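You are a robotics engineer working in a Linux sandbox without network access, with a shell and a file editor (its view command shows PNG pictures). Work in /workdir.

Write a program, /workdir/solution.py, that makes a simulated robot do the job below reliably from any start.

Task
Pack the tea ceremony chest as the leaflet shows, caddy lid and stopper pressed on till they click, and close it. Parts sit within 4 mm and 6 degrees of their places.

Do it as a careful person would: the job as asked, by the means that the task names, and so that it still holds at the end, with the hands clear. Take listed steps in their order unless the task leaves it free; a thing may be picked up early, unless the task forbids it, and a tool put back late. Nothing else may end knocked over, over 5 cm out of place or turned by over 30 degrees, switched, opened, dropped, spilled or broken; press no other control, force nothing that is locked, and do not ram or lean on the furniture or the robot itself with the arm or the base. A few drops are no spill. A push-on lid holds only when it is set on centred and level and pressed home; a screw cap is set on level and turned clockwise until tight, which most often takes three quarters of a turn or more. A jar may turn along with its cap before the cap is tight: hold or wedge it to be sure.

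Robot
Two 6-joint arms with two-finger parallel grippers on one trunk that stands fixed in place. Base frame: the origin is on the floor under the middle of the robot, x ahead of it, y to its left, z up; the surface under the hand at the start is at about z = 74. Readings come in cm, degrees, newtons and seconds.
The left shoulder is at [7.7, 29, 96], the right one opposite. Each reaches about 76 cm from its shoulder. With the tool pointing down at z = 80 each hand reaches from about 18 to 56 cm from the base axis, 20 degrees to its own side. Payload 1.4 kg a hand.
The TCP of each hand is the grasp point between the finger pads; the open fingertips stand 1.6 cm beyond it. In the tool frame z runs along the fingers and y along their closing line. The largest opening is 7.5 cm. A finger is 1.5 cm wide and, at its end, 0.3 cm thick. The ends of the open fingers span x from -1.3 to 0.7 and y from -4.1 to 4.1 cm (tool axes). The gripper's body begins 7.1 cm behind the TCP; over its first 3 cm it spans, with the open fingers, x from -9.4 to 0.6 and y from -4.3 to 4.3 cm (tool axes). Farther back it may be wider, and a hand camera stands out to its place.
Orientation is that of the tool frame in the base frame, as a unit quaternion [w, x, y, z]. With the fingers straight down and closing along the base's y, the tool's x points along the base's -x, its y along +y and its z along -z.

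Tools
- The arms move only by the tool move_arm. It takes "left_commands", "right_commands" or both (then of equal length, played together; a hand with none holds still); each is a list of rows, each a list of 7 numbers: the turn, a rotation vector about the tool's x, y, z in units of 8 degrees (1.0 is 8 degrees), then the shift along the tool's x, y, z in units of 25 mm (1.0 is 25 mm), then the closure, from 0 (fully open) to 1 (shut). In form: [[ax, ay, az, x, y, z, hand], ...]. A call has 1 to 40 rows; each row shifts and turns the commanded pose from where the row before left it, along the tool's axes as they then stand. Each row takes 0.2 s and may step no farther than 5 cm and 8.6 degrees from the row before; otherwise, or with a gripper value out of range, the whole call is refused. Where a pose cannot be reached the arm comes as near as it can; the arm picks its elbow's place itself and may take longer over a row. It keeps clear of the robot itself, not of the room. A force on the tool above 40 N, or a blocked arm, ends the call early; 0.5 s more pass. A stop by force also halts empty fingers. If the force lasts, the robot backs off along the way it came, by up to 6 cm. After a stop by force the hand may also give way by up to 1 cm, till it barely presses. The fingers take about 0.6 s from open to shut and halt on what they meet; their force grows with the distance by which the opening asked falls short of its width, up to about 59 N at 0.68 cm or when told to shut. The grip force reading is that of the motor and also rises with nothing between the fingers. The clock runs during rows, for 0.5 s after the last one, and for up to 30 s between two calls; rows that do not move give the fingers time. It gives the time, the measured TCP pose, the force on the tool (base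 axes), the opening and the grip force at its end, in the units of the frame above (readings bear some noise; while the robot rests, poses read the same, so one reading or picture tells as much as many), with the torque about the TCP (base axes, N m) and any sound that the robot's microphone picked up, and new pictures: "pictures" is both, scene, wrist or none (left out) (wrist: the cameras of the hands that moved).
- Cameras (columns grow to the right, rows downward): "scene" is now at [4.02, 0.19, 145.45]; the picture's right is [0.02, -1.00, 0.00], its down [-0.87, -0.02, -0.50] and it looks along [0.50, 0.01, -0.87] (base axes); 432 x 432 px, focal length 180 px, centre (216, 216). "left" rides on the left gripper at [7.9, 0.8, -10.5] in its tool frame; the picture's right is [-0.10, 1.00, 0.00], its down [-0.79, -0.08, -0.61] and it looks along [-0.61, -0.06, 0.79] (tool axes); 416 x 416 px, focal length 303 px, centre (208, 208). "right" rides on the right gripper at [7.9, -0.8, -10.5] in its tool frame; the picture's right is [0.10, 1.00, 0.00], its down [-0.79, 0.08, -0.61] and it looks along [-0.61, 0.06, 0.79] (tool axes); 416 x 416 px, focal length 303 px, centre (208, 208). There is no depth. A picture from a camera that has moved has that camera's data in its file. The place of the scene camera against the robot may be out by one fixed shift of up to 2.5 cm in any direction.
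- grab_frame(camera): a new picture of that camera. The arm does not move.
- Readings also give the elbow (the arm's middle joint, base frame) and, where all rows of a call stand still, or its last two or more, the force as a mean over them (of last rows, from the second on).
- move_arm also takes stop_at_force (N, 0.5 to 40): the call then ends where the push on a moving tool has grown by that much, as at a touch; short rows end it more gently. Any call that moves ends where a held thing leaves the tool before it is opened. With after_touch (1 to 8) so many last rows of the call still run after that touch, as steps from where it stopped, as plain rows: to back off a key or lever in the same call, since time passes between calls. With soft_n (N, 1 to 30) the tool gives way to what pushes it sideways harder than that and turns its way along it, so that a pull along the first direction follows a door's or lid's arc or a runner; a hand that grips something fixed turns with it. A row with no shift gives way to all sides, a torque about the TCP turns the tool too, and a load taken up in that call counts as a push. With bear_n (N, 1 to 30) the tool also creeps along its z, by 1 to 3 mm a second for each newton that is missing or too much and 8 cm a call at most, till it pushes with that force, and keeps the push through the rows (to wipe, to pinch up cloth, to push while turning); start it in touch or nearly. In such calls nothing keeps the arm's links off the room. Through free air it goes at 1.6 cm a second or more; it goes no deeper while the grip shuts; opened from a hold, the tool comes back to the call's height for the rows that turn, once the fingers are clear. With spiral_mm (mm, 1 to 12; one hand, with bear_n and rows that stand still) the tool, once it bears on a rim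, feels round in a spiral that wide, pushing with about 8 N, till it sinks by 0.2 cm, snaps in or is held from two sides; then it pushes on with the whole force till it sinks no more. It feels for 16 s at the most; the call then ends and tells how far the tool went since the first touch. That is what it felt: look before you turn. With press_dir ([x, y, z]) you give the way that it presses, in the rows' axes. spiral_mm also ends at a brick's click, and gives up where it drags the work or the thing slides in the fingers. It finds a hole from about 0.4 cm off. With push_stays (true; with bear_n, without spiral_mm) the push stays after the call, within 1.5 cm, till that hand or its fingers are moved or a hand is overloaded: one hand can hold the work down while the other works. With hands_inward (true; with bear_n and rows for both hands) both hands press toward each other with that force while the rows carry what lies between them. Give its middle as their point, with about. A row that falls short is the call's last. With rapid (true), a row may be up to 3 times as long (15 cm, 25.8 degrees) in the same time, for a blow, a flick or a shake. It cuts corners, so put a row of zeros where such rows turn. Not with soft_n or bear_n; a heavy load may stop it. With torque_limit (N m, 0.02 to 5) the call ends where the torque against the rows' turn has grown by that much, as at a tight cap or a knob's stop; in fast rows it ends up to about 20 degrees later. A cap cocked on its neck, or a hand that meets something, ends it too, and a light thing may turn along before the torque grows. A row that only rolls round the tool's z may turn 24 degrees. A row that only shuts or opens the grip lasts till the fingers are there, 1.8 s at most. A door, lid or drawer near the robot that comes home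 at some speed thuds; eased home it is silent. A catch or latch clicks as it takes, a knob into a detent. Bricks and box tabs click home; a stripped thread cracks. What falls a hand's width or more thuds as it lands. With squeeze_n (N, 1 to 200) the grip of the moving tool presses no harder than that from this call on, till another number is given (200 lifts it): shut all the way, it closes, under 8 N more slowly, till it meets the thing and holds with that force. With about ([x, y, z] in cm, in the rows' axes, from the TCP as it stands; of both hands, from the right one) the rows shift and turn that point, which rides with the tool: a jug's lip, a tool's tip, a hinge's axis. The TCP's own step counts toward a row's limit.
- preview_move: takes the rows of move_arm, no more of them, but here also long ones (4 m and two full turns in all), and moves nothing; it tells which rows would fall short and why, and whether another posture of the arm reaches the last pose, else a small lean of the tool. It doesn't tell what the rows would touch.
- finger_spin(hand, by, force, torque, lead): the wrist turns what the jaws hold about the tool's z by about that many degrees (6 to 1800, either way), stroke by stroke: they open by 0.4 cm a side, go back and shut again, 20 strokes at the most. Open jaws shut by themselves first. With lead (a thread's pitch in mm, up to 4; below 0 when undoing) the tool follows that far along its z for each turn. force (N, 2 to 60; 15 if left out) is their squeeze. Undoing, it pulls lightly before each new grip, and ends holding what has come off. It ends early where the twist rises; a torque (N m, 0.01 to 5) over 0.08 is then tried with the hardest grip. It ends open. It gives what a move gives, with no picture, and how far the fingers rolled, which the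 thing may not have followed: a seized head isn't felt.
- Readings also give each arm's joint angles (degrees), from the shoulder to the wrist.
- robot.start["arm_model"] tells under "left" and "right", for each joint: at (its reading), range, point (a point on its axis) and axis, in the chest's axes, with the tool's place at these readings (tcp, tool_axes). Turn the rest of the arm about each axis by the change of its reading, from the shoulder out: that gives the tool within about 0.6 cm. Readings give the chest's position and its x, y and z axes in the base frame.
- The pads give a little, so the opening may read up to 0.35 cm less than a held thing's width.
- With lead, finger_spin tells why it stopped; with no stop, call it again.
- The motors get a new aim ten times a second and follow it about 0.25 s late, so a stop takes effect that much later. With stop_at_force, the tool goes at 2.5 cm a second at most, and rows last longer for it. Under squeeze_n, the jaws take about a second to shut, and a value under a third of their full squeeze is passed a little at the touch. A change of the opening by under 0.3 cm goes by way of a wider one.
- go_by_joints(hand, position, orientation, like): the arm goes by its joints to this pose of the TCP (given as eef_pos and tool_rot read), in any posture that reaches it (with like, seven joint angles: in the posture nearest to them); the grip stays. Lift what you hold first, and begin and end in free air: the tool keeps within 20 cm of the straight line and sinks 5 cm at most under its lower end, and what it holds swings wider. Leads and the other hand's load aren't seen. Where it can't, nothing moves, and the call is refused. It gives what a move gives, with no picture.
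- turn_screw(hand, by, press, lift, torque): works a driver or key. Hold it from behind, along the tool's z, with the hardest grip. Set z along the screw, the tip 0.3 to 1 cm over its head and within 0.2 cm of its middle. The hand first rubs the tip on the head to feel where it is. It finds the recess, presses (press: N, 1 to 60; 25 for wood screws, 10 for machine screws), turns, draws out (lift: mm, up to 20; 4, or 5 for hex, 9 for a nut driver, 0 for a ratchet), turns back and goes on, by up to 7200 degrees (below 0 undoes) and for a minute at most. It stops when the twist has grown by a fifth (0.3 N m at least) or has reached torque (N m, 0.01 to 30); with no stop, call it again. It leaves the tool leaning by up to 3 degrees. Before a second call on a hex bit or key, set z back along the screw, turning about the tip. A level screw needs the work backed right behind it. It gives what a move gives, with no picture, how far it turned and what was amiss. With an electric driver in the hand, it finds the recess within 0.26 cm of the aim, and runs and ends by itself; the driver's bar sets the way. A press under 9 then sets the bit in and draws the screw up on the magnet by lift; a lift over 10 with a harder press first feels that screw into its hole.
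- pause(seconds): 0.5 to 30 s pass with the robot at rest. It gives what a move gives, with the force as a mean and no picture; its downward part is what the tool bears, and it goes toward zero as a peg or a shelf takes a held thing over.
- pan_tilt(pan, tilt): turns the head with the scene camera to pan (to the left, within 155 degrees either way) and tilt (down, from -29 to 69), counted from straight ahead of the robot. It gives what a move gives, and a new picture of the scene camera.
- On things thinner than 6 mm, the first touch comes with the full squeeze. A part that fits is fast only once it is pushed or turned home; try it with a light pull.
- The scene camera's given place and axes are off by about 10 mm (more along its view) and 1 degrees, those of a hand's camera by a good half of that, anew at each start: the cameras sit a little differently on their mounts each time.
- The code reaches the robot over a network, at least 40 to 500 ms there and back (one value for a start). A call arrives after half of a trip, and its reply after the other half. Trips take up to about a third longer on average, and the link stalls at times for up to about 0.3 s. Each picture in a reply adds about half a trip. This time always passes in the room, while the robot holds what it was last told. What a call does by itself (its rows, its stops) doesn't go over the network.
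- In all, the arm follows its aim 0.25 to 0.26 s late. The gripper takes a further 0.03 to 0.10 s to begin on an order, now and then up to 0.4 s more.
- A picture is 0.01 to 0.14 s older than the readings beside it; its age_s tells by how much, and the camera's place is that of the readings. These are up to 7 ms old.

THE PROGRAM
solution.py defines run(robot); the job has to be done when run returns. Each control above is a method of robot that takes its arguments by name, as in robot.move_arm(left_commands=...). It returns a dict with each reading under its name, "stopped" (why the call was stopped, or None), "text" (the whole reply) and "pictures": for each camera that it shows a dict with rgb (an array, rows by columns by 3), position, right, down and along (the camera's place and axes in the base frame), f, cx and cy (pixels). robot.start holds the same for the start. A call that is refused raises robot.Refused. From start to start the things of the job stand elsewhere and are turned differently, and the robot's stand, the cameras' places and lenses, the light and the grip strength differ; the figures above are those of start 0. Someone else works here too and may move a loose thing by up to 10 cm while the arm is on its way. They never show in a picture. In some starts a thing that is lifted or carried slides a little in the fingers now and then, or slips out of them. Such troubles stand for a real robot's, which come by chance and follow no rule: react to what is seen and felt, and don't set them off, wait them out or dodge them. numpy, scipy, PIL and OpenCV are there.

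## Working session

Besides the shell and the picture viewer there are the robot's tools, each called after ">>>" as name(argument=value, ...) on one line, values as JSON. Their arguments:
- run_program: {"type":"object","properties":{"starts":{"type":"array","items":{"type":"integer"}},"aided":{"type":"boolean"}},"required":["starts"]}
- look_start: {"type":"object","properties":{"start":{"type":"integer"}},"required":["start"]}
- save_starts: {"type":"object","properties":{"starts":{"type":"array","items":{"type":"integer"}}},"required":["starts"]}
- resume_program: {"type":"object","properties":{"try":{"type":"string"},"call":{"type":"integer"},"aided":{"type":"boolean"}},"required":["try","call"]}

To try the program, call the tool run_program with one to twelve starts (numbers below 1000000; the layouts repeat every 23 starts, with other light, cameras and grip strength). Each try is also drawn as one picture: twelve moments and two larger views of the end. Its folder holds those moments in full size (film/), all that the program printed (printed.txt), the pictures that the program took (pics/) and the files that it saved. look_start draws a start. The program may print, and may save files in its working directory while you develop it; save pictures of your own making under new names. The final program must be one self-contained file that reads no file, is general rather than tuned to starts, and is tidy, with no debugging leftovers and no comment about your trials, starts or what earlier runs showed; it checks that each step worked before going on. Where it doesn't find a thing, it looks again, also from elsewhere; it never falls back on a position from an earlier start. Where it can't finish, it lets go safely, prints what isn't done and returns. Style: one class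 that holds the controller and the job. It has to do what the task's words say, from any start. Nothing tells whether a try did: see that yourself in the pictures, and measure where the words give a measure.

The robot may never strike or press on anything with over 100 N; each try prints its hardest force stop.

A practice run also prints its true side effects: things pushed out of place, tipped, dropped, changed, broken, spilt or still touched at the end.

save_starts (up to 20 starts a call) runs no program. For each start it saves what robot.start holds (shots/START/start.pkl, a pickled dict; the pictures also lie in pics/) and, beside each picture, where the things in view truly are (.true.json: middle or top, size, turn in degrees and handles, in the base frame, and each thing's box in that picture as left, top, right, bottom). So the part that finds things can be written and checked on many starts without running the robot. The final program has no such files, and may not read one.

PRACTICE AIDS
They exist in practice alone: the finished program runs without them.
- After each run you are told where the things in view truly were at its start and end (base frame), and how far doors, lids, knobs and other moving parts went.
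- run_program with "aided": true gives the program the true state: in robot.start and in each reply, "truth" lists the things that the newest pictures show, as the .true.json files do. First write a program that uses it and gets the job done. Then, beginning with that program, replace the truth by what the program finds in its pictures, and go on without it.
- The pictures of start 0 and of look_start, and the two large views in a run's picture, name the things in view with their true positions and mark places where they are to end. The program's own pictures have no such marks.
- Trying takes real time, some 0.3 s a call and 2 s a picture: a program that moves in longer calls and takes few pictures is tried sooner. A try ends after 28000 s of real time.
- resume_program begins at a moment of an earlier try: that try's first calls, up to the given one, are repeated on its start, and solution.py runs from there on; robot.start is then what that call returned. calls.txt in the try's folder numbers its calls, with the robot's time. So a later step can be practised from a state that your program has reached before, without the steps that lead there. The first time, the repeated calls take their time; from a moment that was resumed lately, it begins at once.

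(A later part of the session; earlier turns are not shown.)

```bash
cd /workdir && ls -la . src tools runs old tmp | head -150 && wc -l src/*.py
```

```text
.:
total 80
drwxr-xr-x 11 agent agent  4096 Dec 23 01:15 .
drwxr-xr-x 22 root  root   4096 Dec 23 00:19 ..
drwxr-xr-x  2 agent agent  4096 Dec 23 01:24 __pycache__
drwxr-xr-x  2 agent agent  4096 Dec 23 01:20 old
drwxr-xr-x  2 agent agent  4096 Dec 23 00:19 pics
drwxr-xr-x 17 agent agent  4096 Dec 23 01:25 runs
drwxr-xr-x 42 agent agent  4096 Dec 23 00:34 shots
-rw-r--r--  1 agent agent 30031 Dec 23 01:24 solution.py
drwxr-xr-x  2 agent agent  4096 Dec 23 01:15 src
drwxr-xr-x  3 agent agent  4096 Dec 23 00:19 start0
drwxr-xr-x  2 agent agent  4096 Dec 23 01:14 tmp
drwxr-xr-x  2 agent agent  4096 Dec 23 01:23 tools

old:
total 32
drwxr-xr-x  2 agent agent 4096 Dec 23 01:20 .
drwxr-xr-x 11 agent agent 4096 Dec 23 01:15 ..
-rw-r--r--  1 agent agent  716 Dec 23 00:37 e1.py
-rw-r--r--  1 agent agent 2130 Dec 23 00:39 e2.py
-rw-r--r--  1 agent agent 1148 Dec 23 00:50 e3.py
-rw-r--r--  1 agent agent 1307 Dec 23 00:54 e4.py
-rw-r--r--  1 agent agent 3428 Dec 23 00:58 e5.py
-rw-r--r--  1 agent agent 1864 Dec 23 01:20 x1.py

runs:
total 68
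drwxr-xr-x 17 agent agent 4096 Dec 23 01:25 .
drwxr-xr-x 11 agent agent 4096 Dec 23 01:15 ..
drwxr-xr-x  3 agent agent 4096 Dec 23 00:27 002_start1
drwxr-xr-x  4 agent agent 4096 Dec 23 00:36 004_start0
drwxr-xr-x  4 agent agent 4096 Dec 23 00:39 005_start0
drwxr-xr-x  4 agent agent 4096 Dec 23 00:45 006_start2
drwxr-xr-x  4 agent agent 4096 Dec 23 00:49 007_start4
drwxr-xr-x  4 agent agent 4096 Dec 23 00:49 007_start7
drwxr-xr-x  4 agent agent 4096 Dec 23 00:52 008_start7
drwxr-xr-x  4 agent agent 4096 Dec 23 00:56 009_start2
drwxr-xr-x  4 agent agent 4096 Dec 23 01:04 010_start2
drwxr-xr-x  4 agent agent 4096 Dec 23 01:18 011_start100
drwxr-xr-x  4 agent agent 4096 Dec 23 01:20 012_start101
drwxr-xr-x  4 agent agent 4096 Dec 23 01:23 013_start2
drwxr-xr-x  4 agent agent 4096 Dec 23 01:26 014_start102
drwxr-xr-x  4 agent agent 4096 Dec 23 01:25 014_start104
drwxr-xr-x  4 agent agent 4096 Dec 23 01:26 014_start107

src:
total 52
drwxr-xr-x  2 agent agent  4096 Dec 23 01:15 .
drwxr-xr-x 11 agent agent  4096 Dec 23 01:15 ..
-rw-r--r--  1 agent agent 11629 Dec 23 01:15 a_geom.py
-rw-r--r--  1 agent agent  2325 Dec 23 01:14 b_parts.py
-rw-r--r--  1 agent agent    65 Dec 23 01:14 c_colour.py
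-rw-r--r--  1 agent agent  7499 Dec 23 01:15 c_vision.py
-rw-r--r--  1 agent agent  3654 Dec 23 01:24 d_paths.py
-rw-r--r--  1 agent agent  4166 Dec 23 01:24 e_motion.py
-rw-r--r--  1 agent agent   693 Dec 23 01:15 z_dev.py

tmp:
total 75088
drwxr-xr-x  2 agent agent     4096 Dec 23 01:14 .
drwxr-xr-x 11 agent agent     4096 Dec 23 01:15 ..
-rw-r--r--  1 agent agent    30685 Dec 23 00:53 cal1.pkl
-rw-r--r--  1 agent agent    30685 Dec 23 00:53 cal2.pkl
-rw-r--r--  1 agent agent 69383694 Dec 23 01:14 fing.pkl
-rw-r--r--  1 agent agent  1860678 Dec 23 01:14 m.png
-rw-r--r--  1 agent agent  2657393 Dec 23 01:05 m2.png
-rw-r--r--  1 agent agent  2904254 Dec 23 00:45 m3.png

tools:
total 104
drwxr-xr-x  2 agent agent 4096 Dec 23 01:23 .
drwxr-xr-x 11 agent agent 4096 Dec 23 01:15 ..
-rwxr-xr-x  1 agent agent  213 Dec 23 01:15 build.sh
-rw-r--r--  1 agent agent 5149 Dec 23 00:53 cal1.py
-rw-r--r--  1 agent agent 2176 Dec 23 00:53 cal2.py
-rw-r--r--  1 agent agent 1925 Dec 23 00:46 dev.py
-rw-r--r--  1 agent agent 1464 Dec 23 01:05 fing.py
-rw-r--r--  1 agent agent 1052 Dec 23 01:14 fitfing.py
-rw-r--r--  1 agent agent 2885 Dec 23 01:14 fitfing2.py
-rw-r--r--  1 agent agent  797 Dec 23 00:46 fr.py
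-rw-r--r--  1 agent agent  374 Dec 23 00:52 fr2.py
-rw-r--r--  1 agent agent  869 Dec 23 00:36 grid.py
-rw-r--r--  1 agent agent 1896 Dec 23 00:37 kin.py
-rw-r--r--  1 agent agent  934 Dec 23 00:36 kin0.py
-rw-r--r--  1 agent agent 1024 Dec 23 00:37 layouts.py
-rw-r--r--  1 agent agent  830 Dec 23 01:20 leads.py
-rw-r--r--  1 agent agent 1359 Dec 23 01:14 lib.py
-rw-r--r--  1 agent agent  334 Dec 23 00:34 mont.py
-rw-r--r--  1 agent agent  815 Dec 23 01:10 patch.py
-rw-r--r--  1 agent agent 1475 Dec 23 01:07 prof.py
-rw-r--r--  1 agent agent 3259 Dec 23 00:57 rect.py
-rw-r--r--  1 agent agent  855 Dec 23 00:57 rect2.py
-rw-r--r--  1 agent agent 1075 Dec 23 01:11 stiff.py
-rw-r--r--  1 agent agent 1127 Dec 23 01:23 stiff2.py
-rw-r--r--  1 agent agent  629 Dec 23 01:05 tab.py
  285 src/a_geom.py
   30 src/b_parts.py
    4 src/c_colour.py
  143 src/c_vision.py
   76 src/d_paths.py
   83 src/e_motion.py
   18 src/z_dev.py
  639 total
```

```bash
cd /workdir && cat src/a_geom.py src/b_parts.py
```

```text
"""Pack the tea ceremony chest as its leaflet shows.

Lengths are in cm and angles in radians; a pose is a 4 x 4 matrix.  A part's own frame has its
origin in the middle of its underside, z up, and y along its long side.
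"""
from functools import lru_cache
from types import SimpleNamespace as Record

import cv2
import numpy as np

DEG = np.pi / 180
UP = np.array([0.0, 0.0, 1.0])
TABLE = 74.0


# ---------------------------------------------------------------------------------- poses

def pose(at=(0, 0, 0), turn=(0, 0, 0)):
    """The pose with this origin and this rotation vector."""
    T = np.eye(4)
    T[:3, :3] = cv2.Rodrigues(np.array(turn, float))[0]
    T[:3, 3] = at
    return T


def yawed(angle, at=(0, 0, 0)):
    return pose(at, (0, 0, angle))


def nudge(twist):
    """The pose that belongs to six numbers: a shift and a rotation vector."""
    return pose(twist[:3], twist[3:])


def twist_of(T):
    return np.r_[T[:3, 3], cv2.Rodrigues(T[:3, :3].copy())[0].ravel()]


def inverse(T):
    return np.linalg.inv(T)


def shifted(T, by):
    return pose(by) @ T


def placed(T, at):
    return shifted(T, at - T[:3, 3])


def apply(T, points):
    """Points carried by a pose, or by each pose of a stack."""
    return points @ np.swapaxes(T[..., :3, :3], -1, -2) + (T[..., None, :3, 3] if T.ndim > 2 else T[:3, 3])


def adjoint(T):
    """The matrix that takes a small twist from the frame T to the frame that T is given in."""
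    R = T[:3, :3]
    return np.block([[R, np.cross(T[:3, 3], R.T).T], [np.zeros((3, 3)), R]])


def norm(v):
    return np.linalg.norm(v, axis=-1)


def unit(v):
    return v / np.maximum(norm(v), 1e-9)[..., None]


def wrap(angle):
    return (angle + np.pi) % (2 * np.pi) - np.pi


def yaw_of(T):
    return np.arctan2(-T[..., 0, 1], T[..., 1, 1])


def tilt_of(T):
    return np.arccos(np.clip(T[..., 2, 2], -1, 1))


def swung(T, old, new):
    """T turned about its own origin by the least turn that takes the direction old to new."""
    axis = np.cross(old, new)
    return placed(pose(turn=unit(axis) * np.arctan2(norm(axis), np.dot(old, new))) @ T, T[:3, 3])


# ----------------------------------------------------------------------------------- arms

SIDE = {"left": 1, "right": -1}
OTHER = {"left": "right", "right": "left"}
JOINT_LOW = np.array([-148, -88, 14, -88, 2, -118]) * DEG
JOINT_HIGH = np.array([173, 118, 175, 88, 178, 118]) * DEG
WRIST = np.array([-4.4, 0.0, -16.63])

# Cuts through a finger in tool axes: z, back x, front x, inner y and outer y (from the pad).
FINGER = np.array([
    [1.58, 0.05, 0.54, 0.00, 0.12],
    [1.35, -0.42, 0.71, 0.00, 0.24],
    [0.20, -1.54, 0.71, 0.00, 0.45],
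    [-1.0, -2.52, 0.72, 0.04, 0.65],
    [-1.7, -3.19, 0.73, 0.09, 0.84],
    [-2.3, -3.70, 0.73, 0.12, 1.11],
    [-3.5, -4.71, 0.74, 0.18, 1.60],
    [-4.8, -6.02, 0.75, 0.26, 2.13],
    [-5.7, -7.30, 0.75, 0.30, 2.50],
    [-7.1, -9.40, 0.75, 0.35, 2.60]])

# Balls (x, y, z, radius) that cover the rest of a hand: its rail, its motor and its camera.
HAND_BALLS = np.array(
    [[x, y, -8.4, 1.6] for x in (-8.0, -5.6, -3.2, -0.8) for y in (-3, -1, 1, 3)]
    + [[-4.4, 0, z, 3.4] for z in (-11.5, -14.0, -16.6)]
    + [[x, 0, -10.5, 1.0] for x in (1.5, 3.0, 4.5, 6.0)] + [[7.9, 0, -10.5, 1.7]])


def shoulder(hand):
    return np.array([6.0, 30.0 * SIDE[hand], 96.0])


def aim(at, heading, pitch, roll=0.0):
    """A tool pose: fingers down, leaned by pitch towards the heading, the camera trailing."""
    return yawed(heading, at) @ pose(turn=(roll, 0, 0)) @ pose(turn=(0, np.pi - pitch, 0))


def forward(hand, q):
    """Tool pose, points on the joint axes, and each joint's twist in the base frame."""
    s = SIDE[hand]
    points = shoulder(hand) + [[0, 0, 0], [2, 0, 0], [2, 0, 26.4], [-4, 0, 50.9], [-4, 0, 58.3], [-4, 0, 58.3]]
    axes = np.array([[0, 0, -s], [0, 1, 0], [0, 1, 0], [0, 1, 0], [-s, 0, 0], [0, 1, 0]], float)
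    tool = pose(points[5], (s * np.pi / 2, 0, 0)) @ pose(-WRIST)
    T = np.eye(4)
    for j in range(6):
        step = pose(points[j], axes[j] * q[j])
        step[:3, 3] -= step[:3, :3] @ points[j]
        points[j], axes[j] = apply(T, points[j]), T[:3, :3] @ axes[j]
        T = T @ step
    return T @ tool, points, np.hstack([np.cross(points, axes), axes]).T


def joints_for(hand, T):
    """Joint angles for a tool pose or a stack of them; NaN where the arm is too short."""
    s = SIDE[hand]
    R = T[..., :3, :3]
    wrist = T[..., :3, 3] + R @ WRIST - shoulder(hand)
    bearing = np.arctan2(wrist[..., 1], wrist[..., 0])
    cos, sin = np.cos(bearing)[..., None], np.sin(bearing)[..., None]
    out, across = cos * R[..., 0, :] + sin * R[..., 1, :], cos * R[..., 1, :] - sin * R[..., 0, :]
    slope = np.arctan2(out[..., 2], R[..., 2, 2])
    level = np.cos(slope)[..., None] * out - np.sin(slope)[..., None] * R[..., 2, :]
    u, v = norm(wrist[..., :2]) - 2 - 7.4 * np.sin(slope), wrist[..., 2] - 7.4 * np.cos(slope)
    upper, fore = 26.4, np.hypot(6, 24.5)
    with np.errstate(invalid="ignore"):
        bend = np.arccos((u * u + v * v - upper ** 2 - fore ** 2) / (2 * upper * fore))
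    lift = np.arctan2(u, v) - np.arctan2(fore * np.sin(bend), upper + fore * np.cos(bend))
    elbow = bend + np.arctan2(6, 24.5)
    return np.stack([-s * bearing, lift, elbow, wrap(slope - lift - elbow),
                     np.arccos(np.clip(-s * across[..., 2], -1, 1)),
                     np.arctan2(s * level[..., 1], level[..., 0])], -1)


def joint_room(q):
    """How far the joints are from their nearest limit."""
    return np.nan_to_num(np.minimum(q - JOINT_LOW, JOINT_HIGH - q).min(-1), nan=-1.0)


def finger_cuts(opening, side):
    """The corners of one finger, cut by cut."""
    z, back, front, inner, outer = FINGER.T
    corners = [(back, inner), (back, outer), (front, outer), (front, inner)][::side]
    return np.stack([np.c_[x, side * (opening / 2 + y), z] for x, y in corners], 1)


def hand_balls(opening):
    """Balls that cover a whole hand; those along the fingers have no radius."""
    z = np.array([1.55, 1.0, 0.4, -0.3, -1.0, -1.7, -2.4, -3.1, -3.8, -4.5, -5.2, -6.1, -7.1])
    back, front, inner, outer = (np.interp(-z, -FINGER[:, 0], column) for column in FINGER.T[1:])
    return np.vstack([np.c_[back + t * (front - back), side * (opening / 2 + y), z, 0 * z]
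                      for side in (1, -1) for t in (0, 0.5, 1) for y in (inner, outer)] + [HAND_BALLS])


def arm_balls(hand, q):
    """Balls in the base frame that cover an arm up to its fingers."""
    tool, points, _ = forward(hand, q)
    links = np.vstack([np.linspace(points[j], points[j + 1], n) for j, n in ((1, 9), (2, 9), (3, 3))])
    return np.vstack([np.c_[links, np.full(len(links), 4.5)],
                      np.c_[apply(tool, HAND_BALLS[:, :3]), HAND_BALLS[:, 3]]])


# --------------------------------------------------------------------------------- shapes

CELL = 0.025
RIM = 3.0


def loft_edges(rings):
    """Short pieces of the edges of a body that is given as rings of corners.

    A row holds: the middle, the piece as a vector, the normals of both faces, a rank in 0..1.
    """
    turned = np.roll(rings, -1, 1)
    normals = unit(np.cross(turned[1:] - rings[:-1], rings[1:] - turned[:-1]))
    around = np.concatenate([rings[1:-1], turned[1:-1], normals[:-1], normals[1:]], -1)
    along = np.concatenate([rings[:-1], rings[1:], np.roll(normals, 1, 1), normals], -1)
    lines = np.vstack([around.reshape(-1, 12), along.reshape(-1, 12)])
    lines = lines[norm(lines[:, 6:9] - lines[:, 9:]) > 0.01]
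    count = np.ceil(norm(lines[:, 3:6] - lines[:, :3]) / 0.15).astype(int)
    index = np.arange(count.sum()) - np.repeat(np.cumsum(count) - count, count)
    lines, count = np.repeat(lines, count, 0), np.repeat(count, count)
    piece = (lines[:, 3:6] - lines[:, :3]) / count[:, None]
    return np.c_[lines[:, :3] + (index[:, None] + 0.5) * piece, piece, lines[:, 6:],
                 np.arange(len(lines)) * 0.618034 % 1]


def solid(profile, at=(0, 0), stretch=None, gap=-99.0):
    """A profile of (radius, height) points swept round a circle.

    With stretch it goes round a rectangle whose half length is the radius plus stretch; gap
    leaves out the middle of that length.
    """
    profile, at = np.array(profile, float), np.r_[at, 0.0]
    sides = 48 if stretch is None else 4
    angle = (np.arange(sides) + 0.5) * 2 * np.pi / sides
    r, z = profile[:, :1] / (1 if stretch is None else np.sqrt(0.5)), profile[:, 1:]
    edges = loft_edges(at + np.stack([r * np.cos(angle), r * np.sin(angle)
                                      + (stretch or 0) * np.sign(np.sin(angle)), z + 0 * angle], -1))
    radius, top = profile.max(0)
    inside = np.zeros((int((top + 2 * RIM) / CELL), int((radius + RIM) / CELL)), np.uint8)
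    cv2.fillPoly(inside, [np.round((profile + [0, RIM]) / CELL).astype(np.int32)], 1)
    field = CELL * (cv2.distanceTransform(1 - inside, cv2.DIST_L2, 5)
                    - np.maximum(cv2.distanceTransform(inside, cv2.DIST_L2, 5) - 1, 0))
    half = np.array([radius, radius + (stretch or 0), 0])
    return Record(at=at, stretch=stretch, gap=gap, field=field, edges=edges[abs(edges[:, 1]) > gap],
                  low=at - half + UP * z.min(), high=at + half + UP * top)


def solid_distance(body, points):
    """Signed distance from a solid, good up to RIM."""
    x, y = abs(points[..., 0] - body.at[0]), abs(points[..., 1] - body.at[1])
    r = np.hypot(x, y) if body.stretch is None else np.maximum(x, y - body.stretch)
    row = np.clip((points[..., 2] + RIM) / CELL + 0.5, 0, body.field.shape[0] - 1).astype(int)
    column = np.minimum(r / CELL + 0.5, body.field.shape[1] - 1).astype(int)
    return np.maximum(body.field[row, column], body.gap - y)


def distance(name, T, points):
    """Signed distance of points from a part that has the pose T."""
    shape, local = PARTS[name], apply(inverse(T), points)
    result = np.full(local.shape[:-1], RIM)
    near = ((local > shape.low - RIM) & (local < shape.high + RIM)).all(-1)
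    result[near] = np.min([solid_distance(body, local[near]) for body in shape.solids], 0)
    return np.minimum(result, RIM)


def hides(name, T, points, eye):
    """Which of the points a part hides from the eye."""
    start, result = apply(inverse(T), points), np.zeros(len(points), bool)
    ray = apply(inverse(T), eye) - start + 1e-9
    steps = 0.5 - 0.5 * np.cos(np.linspace(0.1, np.pi - 0.1, 30))
    for body in PARTS[name].solids:
        a, b = (body.low - start) / ray, (body.high - start) / ray
        enter, leave = np.minimum(a, b).max(1).clip(0), np.maximum(a, b).min(1).clip(max=1)
        k = np.flatnonzero((leave > enter + 1e-4) & ~result)
        if len(k):
            t = enter[k, None] + (leave - enter)[k, None] * steps
            result[k] = solid_distance(body, start[k, None] + t[..., None] * ray[k, None]).min(1) < -0.03
    return result


def ring(inner, outer, low, high, **where):
    return solid([(inner, low), (outer, low), (outer, high), (inner, high), (inner, low), (outer, low)], **where)


def block(half, low, high, bevel=0.0, **where):
    top = [(half, high - bevel), (half - bevel, high)] if bevel else [(half, high)]
    return solid([(0, low), (half, low), *top, (0, high)], **where)


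def part(colours, *solids):
    low, high = np.min([s.low for s in solids], 0), np.max([s.high for s in solids], 0)
    return Record(colours=colours.split(), solids=solids, edges=np.vstack([s.edges for s in solids]),
                  round=solids[0].stretch is None, low=low, high=high, middle=(low + high) / 2,
                  radius=norm(high - low) / 2)


PARTS = {
    "board": part("green", block(17, 0, 1, stretch=20), ring(1.0, 1.55, 1, 1.8, at=(-11.6, -17.05)),
                  ring(0.6, 1.1, 1, 1.4, at=(-4.5, -32.6))),
    "chest": part("wood", solid([(0, 0), (7.5, 0), (7.5, 8.6), (6.9, 8.6), (6.9, 0.7), (0, 0.7)], stretch=3.6),
                  ring(2.35, 2.75, 0.7, 1.2, at=(0, 5.2)), ring(2.1, 2.5, 0.7, 1.2, at=(3.3, -6.6)),
                  ring(2.0, 2.4, 0.7, 1.2, at=(-3.3, -7.0)), ring(1.4, 1.8, 0.7, 1.2, at=(-4.0, -1.8))),
    "tier": part("wood", solid([(0, 0), (6.75, 0), (6.75, 0.4), (7.5, 0.4), (7.5, 3.2), (6.9, 3.2), (6.9, 0.7),
                                (0, 0.7)], stretch=3.6), block(0.3, 0.7, 2.5, stretch=5.7),
                 *(ring(1.05, 1.35, 0.7, 1.15, at=(x, 0), stretch=7.6, gap=6) for x in (-3.6, 3.6))),
    "lid": part("wood", solid([(0, 0), (6.75, 0), (6.75, 0.5), (7.5, 0.5), (7.5, 1.2), (0, 1.2)], stretch=3.6),
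                block(0.6, 1.2, 2.6, stretch=3.9)),
    "bowl": part("celadon", solid([(0, 0), (2.25, 0), (2.25, 0.7), (3.6, 1.3), (4.5, 2.6), (4.8, 4.0), (4.8, 5.6),
                                   (4.3, 5.6), (4.3, 4.0), (4.0, 2.8), (3.3, 1.8), (2.2, 1.2), (0, 1.2)])),
    "pad": part("purple", block(2.1, 0, 0.9)),
    "jar": part("blue", solid([(0, 0), (1.9, 0), (1.9, 2.7), (1.5, 3.5), (0.95, 4.0), (0.95, 5.0), (0.6, 5.0),
                               (0.6, 0.3), (0, 0.3)])),
    "caddy": part("red tea", solid([(0, 0), (1.6, 0), (2.1, 0.7), (2.3, 2.0), (2.3, 2.7), (1.93, 2.7), (1.93, 3.2),
                                    (1.7, 3.2), (1.7, 3.1), (0, 3.1)])),
    "cap": part("red", solid([(0, 0.6), (2.0, 0.6), (2.0, 0), (2.3, 0), (2.3, 1.1), (1.95, 1.65), (0.9, 1.9),
                              (0, 2.0)])),
    "fan": part("orange", block(0.9, 0, 1.6, stretch=7.6)),
    "case": part("brown", block(0.9, 0, 1.7, 0.15, stretch=7.6)),
    "holder": part("pink", solid([(0, 0), (1.3, 0), (1.3, 4.0), (1.0, 4.0), (1.0, 0.3), (0, 0.3)])),
    "tube": part("black", solid([(0, 0), (2.0, 0), (2.0, 5.0), (1.7, 5.0), (1.7, 0.3), (0, 0.3)])),
    "whisk": part("straw", solid([(0, 0), (1.2, 0), (1.5, 0.9), (0.9, 3.3), (0.9, 6.8), (0, 6.8)])),
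    "stopper": part("straw", solid([(0, 0), (0.5, 0), (0.5, 0.6), (0.88, 0.6), (0.88, 2.2), (0, 2.2)])),
    "linen": part("white", block(0.85, 0, 6.0)),
}
```

```bash
cd /workdir && cat src/c_vision.py src/c_colour.py src/d_paths.py src/e_motion.py src/z_dev.py tools/lib.py tools/build.sh tools/layouts.py
```

```text
# --------------------------------------------------------------------------------- vision

def camera_pose(picture):
    u, _, v = np.linalg.svd(np.array([picture["right"], picture["down"], picture["along"]]).T)
    T = pose(picture["position"])
    T[:3, :3] = u @ v
    return T


def project(view, points):
    local = apply(inverse(view.pose), points)
    return local[..., :2] / np.maximum(local[..., 2:], 0.1) * view.focal + view.centre


def sample(image, pixels):
    """Image values at an array of pixel positions."""
    flat = pixels.reshape(-1, 2).astype(np.float32)
    grid = np.resize(flat, (len(flat) // 1024 + 1, 1024, 2))
    values = cv2.remap(image, grid, None, cv2.INTER_LINEAR, borderMode=cv2.BORDER_REPLICATE)
    return values.reshape((-1,) + image.shape[2:])[:len(flat)].reshape(pixels.shape[:-1] + image.shape[2:])


def fill_hull(image, view, points, value):
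    corners = np.clip(project(view, points.reshape(-1, 3)), -3000, 3000).round().astype(np.int32)
    cv2.fillConvexPoly(image, cv2.convexHull(corners), value)


def trace(edges, T, view, blockers, spacing=3.5):
    """The edges of a thing at pose T as a view should show them.

    Gives pixels, outward normals, how far each moves along its normal for a twist of the thing,
    which lie on an outline, and the share of the outline that is in sight.
    """
    eye = view.pose[:3, 3]
    ray = edges[:, :3] - apply(inverse(T), eye)
    first, second = (edges[:, 6:9] * ray).sum(1) < 0, (edges[:, 9:12] * ray).sum(1) < 0
    sharp = (edges[:, 6:9] * edges[:, 9:12]).sum(1) < 0.6
    keep = (first != second) | (first & second & sharp)
    edges, outline = edges[keep], (first != second)[keep]
    points = apply(T, edges[:, :3])
    pixels = project(view, points)
    run = project(view, points + edges[:, 3:6] @ T[:3, :3].T) - pixels
    keep = edges[:, 12] < norm(run) / spacing
    wanted = max(keep.sum(), 1)
    keep &= sample(view.clear, pixels) > 0.99
    for name, where in blockers.items():
        if keep.any():
            middle, sight = apply(where, PARTS[name].middle) - eye, unit(points[keep] - eye)
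            if norm(np.cross(sight, middle)).min() < PARTS[name].radius:
                keep[keep] = ~hides(name, where, points[keep], eye)
    edges, pixels = edges[keep], pixels[keep]
    normal = unit(run[keep])[:, ::-1] * [1, -1]
    to_camera = inverse(view.pose) @ T
    local = apply(to_camera, edges[:, :3])
    slope = np.c_[normal, -(normal * local[:, :2]).sum(1) / local[:, 2]] * (view.focal / local[:, 2:])
    slope = slope @ to_camera[:3, :3]
    outward = np.where((slope * (edges[:, 6:9] + edges[:, 9:12])).sum(1, keepdims=True) < 0, -1, 1)
    return Record(pixels=pixels, normal=normal * outward, outline=outline[keep], share=keep.sum() / wanted,
                  moves=np.c_[slope, np.cross(edges[:, :3], slope)] * outward)


def edge_peaks(view, lines, reach, colours):
    """Edges across each traced point: their offsets in pixels and their strengths in 0..1."""
    offsets = np.arange(-2 * reach - 4, 2 * reach + 5) / 2
    across = lines.pixels[:, None] + offsets[:, None] * lines.normal[:, None]
    along = (lines.normal[:, ::-1] * [1, -1])[:, None]
    rgb = sum(sample(view.rgb, across + step * along) for step in (-1.3, 0, 1.3)) / 3
    rise = norm(rgb[:, 2:] - rgb[:, :-2]).astype(np.float32)
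    around = cv2.dilate(rise, np.ones((1, 11), np.uint8))[:, 3:-3]
    before, here, after = rise[:, 2:-4], rise[:, 3:-3], rise[:, 4:-2]
    sharpness = np.maximum(here - 0.5 * np.minimum(rise[:, :-6], rise[:, 6:]), 0) ** 2
    noise = 3.0 + 0.025 * rgb[:, 4:-4].mean(-1)
    strength = (here > before) * (here >= after) * sharpness / (sharpness + noise ** 2) * here / (around + 1e-6)
    if colours:
        strength *= 0.35 + 0.65 * likeness(rgb[:, :-8] * view.gains, colours)
    return offsets[4:-4] + np.clip(0.25 * (before - after) / np.minimum(before - 2 * here + after, -1e-6),
                                   -0.25, 0.25), strength


def best_shift(moves, strength, reach):
    """The most likely way, in units of its uncertainty, to move traced points onto edges."""
    rng = np.random.default_rng(0)
    _, spread, modes = np.linalg.svd(moves / np.sqrt(len(moves)), full_matrices=False)
    moves, rows = moves @ modes.T, np.arange(len(moves))
    width, best = max(1.0, spread[0] / 3), np.zeros((1, 6))
    tries = 1.2 * rng.normal(size=(1200, 6)) * np.minimum(1, spread / width)
    while True:
        tries = np.vstack([best, tries])
        table = np.minimum(cv2.GaussianBlur(strength.astype(np.float32), (0, 1), 2 * width) * 5 * width, 1)
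        column = np.clip(2 * (tries @ moves.T + reach) + 0.5, 0, 4 * reach).astype(int)
        score = table[rows, column].mean(1) * min(40, len(moves) / 1.5) - 0.5 * (tries ** 2).sum(1)
        best = tries[np.argsort(-score)[:30]]
        if width < 0.9:
            return best[0] @ modes
        width *= 0.72
        tries = np.repeat(best, 20, 0) + rng.normal(size=(600, 6)) * np.minimum(0.5, 0.7 * width / (spread + 1e-9))


def fit(name, edges, T, covariance, views, blockers):
    """Fit a thing to the edges in some views, from a pose and its covariance (own axes).

    Gives the pose, the information that the edges hold, and the share of them that was found.
    """
    values, vectors = np.linalg.eigh(covariance)
    root = vectors * np.sqrt(values.clip(1e-12))
    colours = PARTS[name].colours if name in PARTS else ["black"]
    z = np.zeros(6)
    for width in (None, 2.0, 1.2, 0.9):
        now = T @ nudge(root @ z)
        others = {**blockers, name: now} if name in PARTS else blockers
        traced = [(view, trace(edges, now, view, others)) for view in views]
        traced = [(view, lines) for view, lines in traced if len(lines.pixels) >= 8]
        if not traced:
            return None
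        moves = np.vstack([lines.moves for _, lines in traced])
        scaled = moves @ root
        reach = int(2 * width + 1) if width else int(np.clip(3.5 * norm(scaled).max(), 4, 90))
        offset, strength = map(np.vstack, zip(*(edge_peaks(*pair, reach, colours) for pair in traced)))
        if width is None:
            some = slice(None, None, len(moves) // 350 + 1)
            z = best_shift(scaled[some], strength[some], reach)
            continue
        chosen = np.arange(len(moves)), (strength * np.exp(-0.5 * (offset / width) ** 2)).argmax(1)
        offset, strength, before = offset[chosen], strength[chosen], z
        variance = 0.25 * max(1, len(moves) / (30 * len(traced)))
        for _ in range(4):
            left = offset - scaled @ (z - before)
            weight = strength ** 2 / (1 + (left / (0.6 * width)) ** 2) / variance
            z = np.linalg.solve(scaled.T * weight @ scaled + np.eye(6),
                                scaled.T * weight @ (offset + scaled @ before))
    found = np.minimum(1, 1.3 * strength) * np.exp(-0.5 * (left / 0.8) ** 2)
    worth = np.where(np.concatenate([lines.outline for _, lines in traced]), 1.0, 0.5)
    return Record(pose=T @ nudge(root @ z), information=moves.T * weight @ moves, surprise=norm(z),
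                  pull=moves.T * weight @ (offset + scaled @ before), count=len(moves),
                  share=max(lines.share for _, lines in traced), match=found @ worth / worth.sum())


@lru_cache(64)
def finger_edges(opening):
    cuts = [finger_cuts(opening, side)[:-2] for side in (1, -1)]
    return np.vstack([loft_edges(np.concatenate([c[:1].mean(1, keepdims=True) + 0 * c[:1], c])) for c in cuts])


def likeness(rgb, colours):
    return np.ones(rgb.shape[:-1])


# ---------------------------------------------------------------------------------- paths

WIDE = 7.5

# A joint rests anywhere within BAND of its command, and that band is centred SAG short of it.
BAND = np.array([0.25, 0.75, 0.45, 0.45, 0.35, 0.35]) * DEG
SAG = np.array([0.0, -0.15, 0.0, -0.05, 0.0, 0.0]) * DEG

# Hand poses for looking over the table: bearing (inward), radius, height, heading, pitch.
LOOKOUTS = [(30, 38, 97, 0, 5), (45, 26, 96, 0, 0), (0, 23, 96, 0, 0), (-42, 25, 96, 0, 0),
            (-28, 45, 96, 0, 12), (-4, 46, 96, 0, 13), (20, 47, 96, 0, 15), (36, 49, 96, 0, 19),
            (12, 44, 95, 75, 12), (-25, 44, 95, 85, 10), (-25, 30, 95, 90, 10), (20, 36, 95, -85, 15)]


def from_polar(hand, bearing, radius, height, heading, pitch, roll=0.0):
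    """A tool pose given round the shoulder; the heading counts from the bearing."""
    x, y, _ = shoulder(hand)
    return aim((x + radius * np.cos(bearing), y + radius * np.sin(bearing), height), bearing + heading, pitch, roll)


def to_polar(hand, T):
    x, y, _ = T[:3, 3] - shoulder(hand)
    bearing = np.arctan2(y, x)
    return np.array([bearing, np.hypot(x, y), T[2, 3], wrap(yaw_of(T) - bearing),
                     np.arctan2(-T[2, 0], -T[2, 2]), np.arcsin(T[2, 1])])


def lookout(hand, index):
    bearing, radius, height, heading, pitch = LOOKOUTS[index % len(LOOKOUTS)]
    inward = -SIDE[hand] * DEG
    return from_polar(hand, bearing * inward, radius, height, heading * inward, pitch * DEG)


def parked(hand):
    return from_polar(hand, SIDE[hand] * 65 * DEG, 27, 96, 0, 10 * DEG)


def read_state(reply, before):
    """Motor angles, the side of its play that each joint is on, and the openings."""
    state = Record(q={}, play={}, opening={hand: reply[hand + "_grip_width"] for hand in SIDE})
    for hand in SIDE:
        q = np.delete(reply[hand + "_joint angles"], 2) * DEG
        tool, _, twists = forward(hand, q)
        lever = (adjoint(pose(-tool[:3, 3])) @ twists)[:3]
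        finer = np.linalg.solve(lever @ lever.T + 60 * np.eye(3), reply[hand + "_eef_pos"] - tool[:3, 3])
        state.q[hand] = q + lever.T @ finer
        state.play[hand] = np.zeros(6) if before is None else np.clip(
            before.play[hand] + (state.q[hand] - before.q[hand]) / (0.2 * DEG), -1, 1)
    return state


def paced(hand, path, speed=1.0):
    """A joint path cut into rows: gentle at both ends, and up to speed times a full row between."""
    path = np.asarray(path)
    tools = [forward(hand, q)[0] for q in path]
    steps = np.array([twist_of(inverse(a) @ b) for a, b in zip(tools, tools[1:])])
    gone = np.r_[0, np.cumsum(np.maximum(norm(steps[:, :3]) / 4.5, norm(steps[:, 3:]) / (7.8 * DEG)) + 1e-6)]
    fine = np.linspace(0, gone[-1], 200)
    rate = np.minimum(speed, np.sqrt(0.01 + 0.6 * np.minimum(fine, gone[-1] - fine)))
    clock = np.cumsum(gone[-1] / len(fine) / rate)
    marks = np.interp(np.linspace(0, clock[-1], int(clock[-1]) + 2)[1:], clock, fine)
    return list(np.array([np.interp(marks, gone, joint) for joint in path.T]).T)


def rows_between(hand, path, opening):
    """Rows for move_arm that lead the commanded pose along a joint path."""
    tools, rows = [forward(hand, q)[0] for q in path], []
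    for here, goal in zip(tools, tools[1:]):
        whole = twist_of(inverse(here) @ goal)
        for left in range(int(max(norm(whole[:3]) / 4.95, norm(whole[3:]) / (8.5 * DEG))) + 1, 0, -1):
            step = twist_of(inverse(here) @ goal) / left
            rows.append(np.r_[step[3:] / (8 * DEG), step[:3] / 2.5, np.clip(1 - opening / WIDE, 0, 1)].tolist())
            here = here @ nudge(step)
    return rows


class Packer:
    """Drives both arms, keeps track of the parts and does the job."""

    def __init__(self, robot):
        self.robot = robot
        self.state = read_state(robot.start, None)
        self.arms = {hand: Record(command=self.state.q[hand], way=np.zeros(6), sag=SAG.copy(), band=BAND.copy(),
                                  opening=WIDE, lost=True) for hand in SIDE}

    # ---------------------------------------------------------------------------- motion

    def motor_joints(self, hand, T):
        return joints_for(hand, T)

    def note(self, reply):
        self.state = read_state(reply, self.state)
        return reply

    def anchor(self, hand, q):
        """Give an arm a known command again by an absolute move through free air."""
        T = forward(hand, q)[0]
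        turn = twist_of(T)[3:]
        quaternion = np.r_[np.cos(norm(turn) / 2), unit(turn) * np.sin(norm(turn) / 2)]
        self.note(self.robot.go_by_joints(hand=hand, position=T[:3, 3].tolist(), orientation=quaternion.tolist(),
                                          like=np.insert(q / DEG, 2, 0).tolist()))
        arm = self.arms[hand]
        arm.command, arm.way, arm.lost = q, np.zeros(6), False

    def send(self, commands, **options):
        """Play a list of joint commands for each of the given hands."""
        rows = {hand: rows_between(hand, [self.arms[hand].command, *path], self.arms[hand].opening)
                for hand, path in commands.items()}
        length = max(map(len, rows.values()))
        for own in rows.values():
            own += [[0.0] * 6 + own[-1][6:]] * (length - len(own))
        for first in range(0, length, 40):
            reply = self.note(self.robot.move_arm(**{hand + "_commands": own[first:first + 40]
                                                     for hand, own in rows.items()}, **options))
            short = bool(reply["stopped"]) or any("out of reach" in key for key in reply)
            if short:
                break
        for hand, path in commands.items():
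            arm = self.arms[hand]
            arm.command = self.state.q[hand] if short else path[-1]
            arm.lost |= short
        return reply, not short

    def follow(self, paths, free=True, **options):
        """Move through lists of motor angles, commanding each joint ahead by its friction band."""
        commands, before = {}, self.state.q
        for hand, path in paths.items():
            arm, last = self.arms[hand], before[hand]
            lead, commands[hand] = arm.command - last, []
            for q in path:
                way = np.where(abs(q - last) > 0.025 * DEG, np.sign(q - last), arm.way * ((q - last) * arm.way > 0))
                anew = (way != arm.way) | (way == 0) | (norm(q - before[hand]) > 6 * DEG)
                lead = np.where(anew, arm.sag + way * arm.band, lead)
                arm.way, last = way, q
                commands[hand].append(q + lead)
        reply, done = self.send(commands, **options)
        for hand in paths if free and done else ():
            arm, q = self.arms[hand], self.state.q[hand]
            miss = np.clip(arm.command - q - arm.sag - arm.way * arm.band, -DEG, DEG) * (arm.way != 0)
            arm.sag += 0.5 * miss
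            arm.band = np.clip(arm.band + 0.12 * miss * arm.way, 0.5 * BAND, 2 * BAND)
        return reply

    def survey(self):
        for hand, first in (("right", 0), ("left", 3)):
            self.anchor(hand, joints_for(hand, lookout(hand, first)))
        for step in range(len(LOOKOUTS)):
            paths = {hand: paced(hand, np.linspace(self.state.q[hand], joints_for(hand, lookout(hand, step + first)), 12))
                     for hand, first in (("right", 0), ("left", 3))}
            for arm in self.arms.values():
                arm.opening = 3.0 if step == 0 else WIDE
            self.follow(paths, False)
            self.send({h: [self.arms[h].command] for h in SIDE}, pictures="wrist")
        self.follow({hand: paced(hand, np.linspace(self.state.q[hand], joints_for(hand, parked(hand)), 12)) for hand in SIDE})
        self.robot.pan_tilt(pan=0, tilt=60)


def run(robot):
    Packer(robot).survey()


import pickle as _pk, time as _time, traceback as _tb
np.set_printoptions(precision=2, suppress=True, linewidth=170)
class _Rec:
    def __init__(s, robot):
        s._r = robot; s.start = robot.start; s.Refused = robot.Refused; s.log = [('start', {}, robot.start)]
    def __getattr__(s, n):
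        def f(**k):
            r = getattr(s._r, n)(**k); s.log.append((n, k, r)); return r
        return f
_run = run
def run(robot):
    r = _Rec(robot); t = _time.time()
    try: _run(r)
    except Exception: print(_tb.format_exc()[-900:])
    finally:
        _pk.dump(r.log, open('log.pkl', 'wb')); print('calls', len(r.log), 'real %.0f cpu %.0f' % (_time.time() - t, _time.process_time()))
import sys,glob,pickle,time,os
sys.path.insert(0,'/workdir/tools')
os.environ['OMP_NUM_THREADS']='1';os.environ['OPENBLAS_NUM_THREADS']='1'
for f in sorted(glob.glob('/workdir/src/[a-y]_*.py')): exec(compile(open(f).read(),f,'exec'))
np.set_printoptions(precision=2,suppress=True,linewidth=170)
A=np.array
def overlay(view,traces,s=2,crop=None):
    im=cv2.resize(view.rgb.clip(0,255).astype(np.uint8),None,fx=s,fy=s,interpolation=cv2.INTER_CUBIC)[:,:,::-1].copy()
    for t in traces:
        for u,o in zip(t.pixels,t.outline):
            x,y=np.round((u+.5)*s-.5).astype(int);im[y:y+1+(s>1.5),x:x+1+(s>1.5)]=(255,0,255) if o else (255,255,0)
    return im
def montage(ims,c,f='/workdir/tmp/m.png'):
    H=max(i.shape[0] for i in ims);W=max(i.shape[1] for i in ims);c=min(c,len(ims));m=np.zeros((H*-(-len(ims)//c),W*c,3),np.uint8)
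    for k,i in enumerate(ims): m[k//c*H:k//c*H+i.shape[0],k%c*W:k%c*W+i.shape[1]]=i
    cv2.imwrite(f,m)
def qpose(r,h):
    from scipy.spatial.transform import Rotation as Rot
    w,x,y,z=r[h+'_tool_rot'];return pose(r[h+'_eef_pos'],Rot.from_quat([x,y,z,w]).as_rotvec())
def rawview(pic,T):
    cl=np.pad(np.ones(np.array(pic['rgb'].shape[:2])-6,np.float32),3)
    return Record(rgb=cv2.GaussianBlur(pic['rgb'].astype(np.float32),(0,0),.6),pose=T,focal=pic['f'],centre=A([pic['cx'],pic['cy']])-.5,clear=cl,gains=np.ones(3))
#!/bin/sh
# build.sh [final]
cd /workdir
if [ "$1" = final ]; then cat src/[a-y]_*.py > solution.py; else cat src/[a-y]_*.py $@ src/z_dev.py > solution.py; fi
python -m py_compile solution.py && wc -l solution.py
import json,pickle,glob,numpy as np,os
def truth(s):
    T={}
    for k in (s%23,s%23+23):
      for c in ['scene','left','right']:
        f=f'/workdir/shots/{k}/pics/000_{c}.true.json'
        if os.path.exists(f):
          for t in json.load(open(f))['things']: T[t['name']]=t
    return T
SH={'tea chest':'chest','matcha bowl':'bowl','purple pad':'pad','red caddy':'caddy','black tube':'tube','bamboo whisk':'whisk','blue sweets jar':'jar','pink holder':'holder','linen roll':'linen','upper tier':'tier','scoop case':'case','folded hand fan':'fan','chest lid':'lid','caddy lid':'cap','straw stopper':'stopper'}
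if __name__=='__main__':
  for s in range(23):
    T=truth(s);o=f'{s:2d} '
    for n,k in SH.items():
        if n not in T: o+=k+':?  ';continue
        c=T[n]['centre'];dl=np.hypot(c[0]-6,c[1]-30);dr=np.hypot(c[0]-6,c[1]+30)
        if k=='chest': o+=f'chest{c[0]:.0f},{c[1]:.0f} L{dl:.0f} R{dr:.0f} '
        else: o+=f"{k}:{min(dl,dr):.0f}"+(f"/T{T[n]['tilt']}" if T[n]['tilt'] else '')+' '
    print(o)
```

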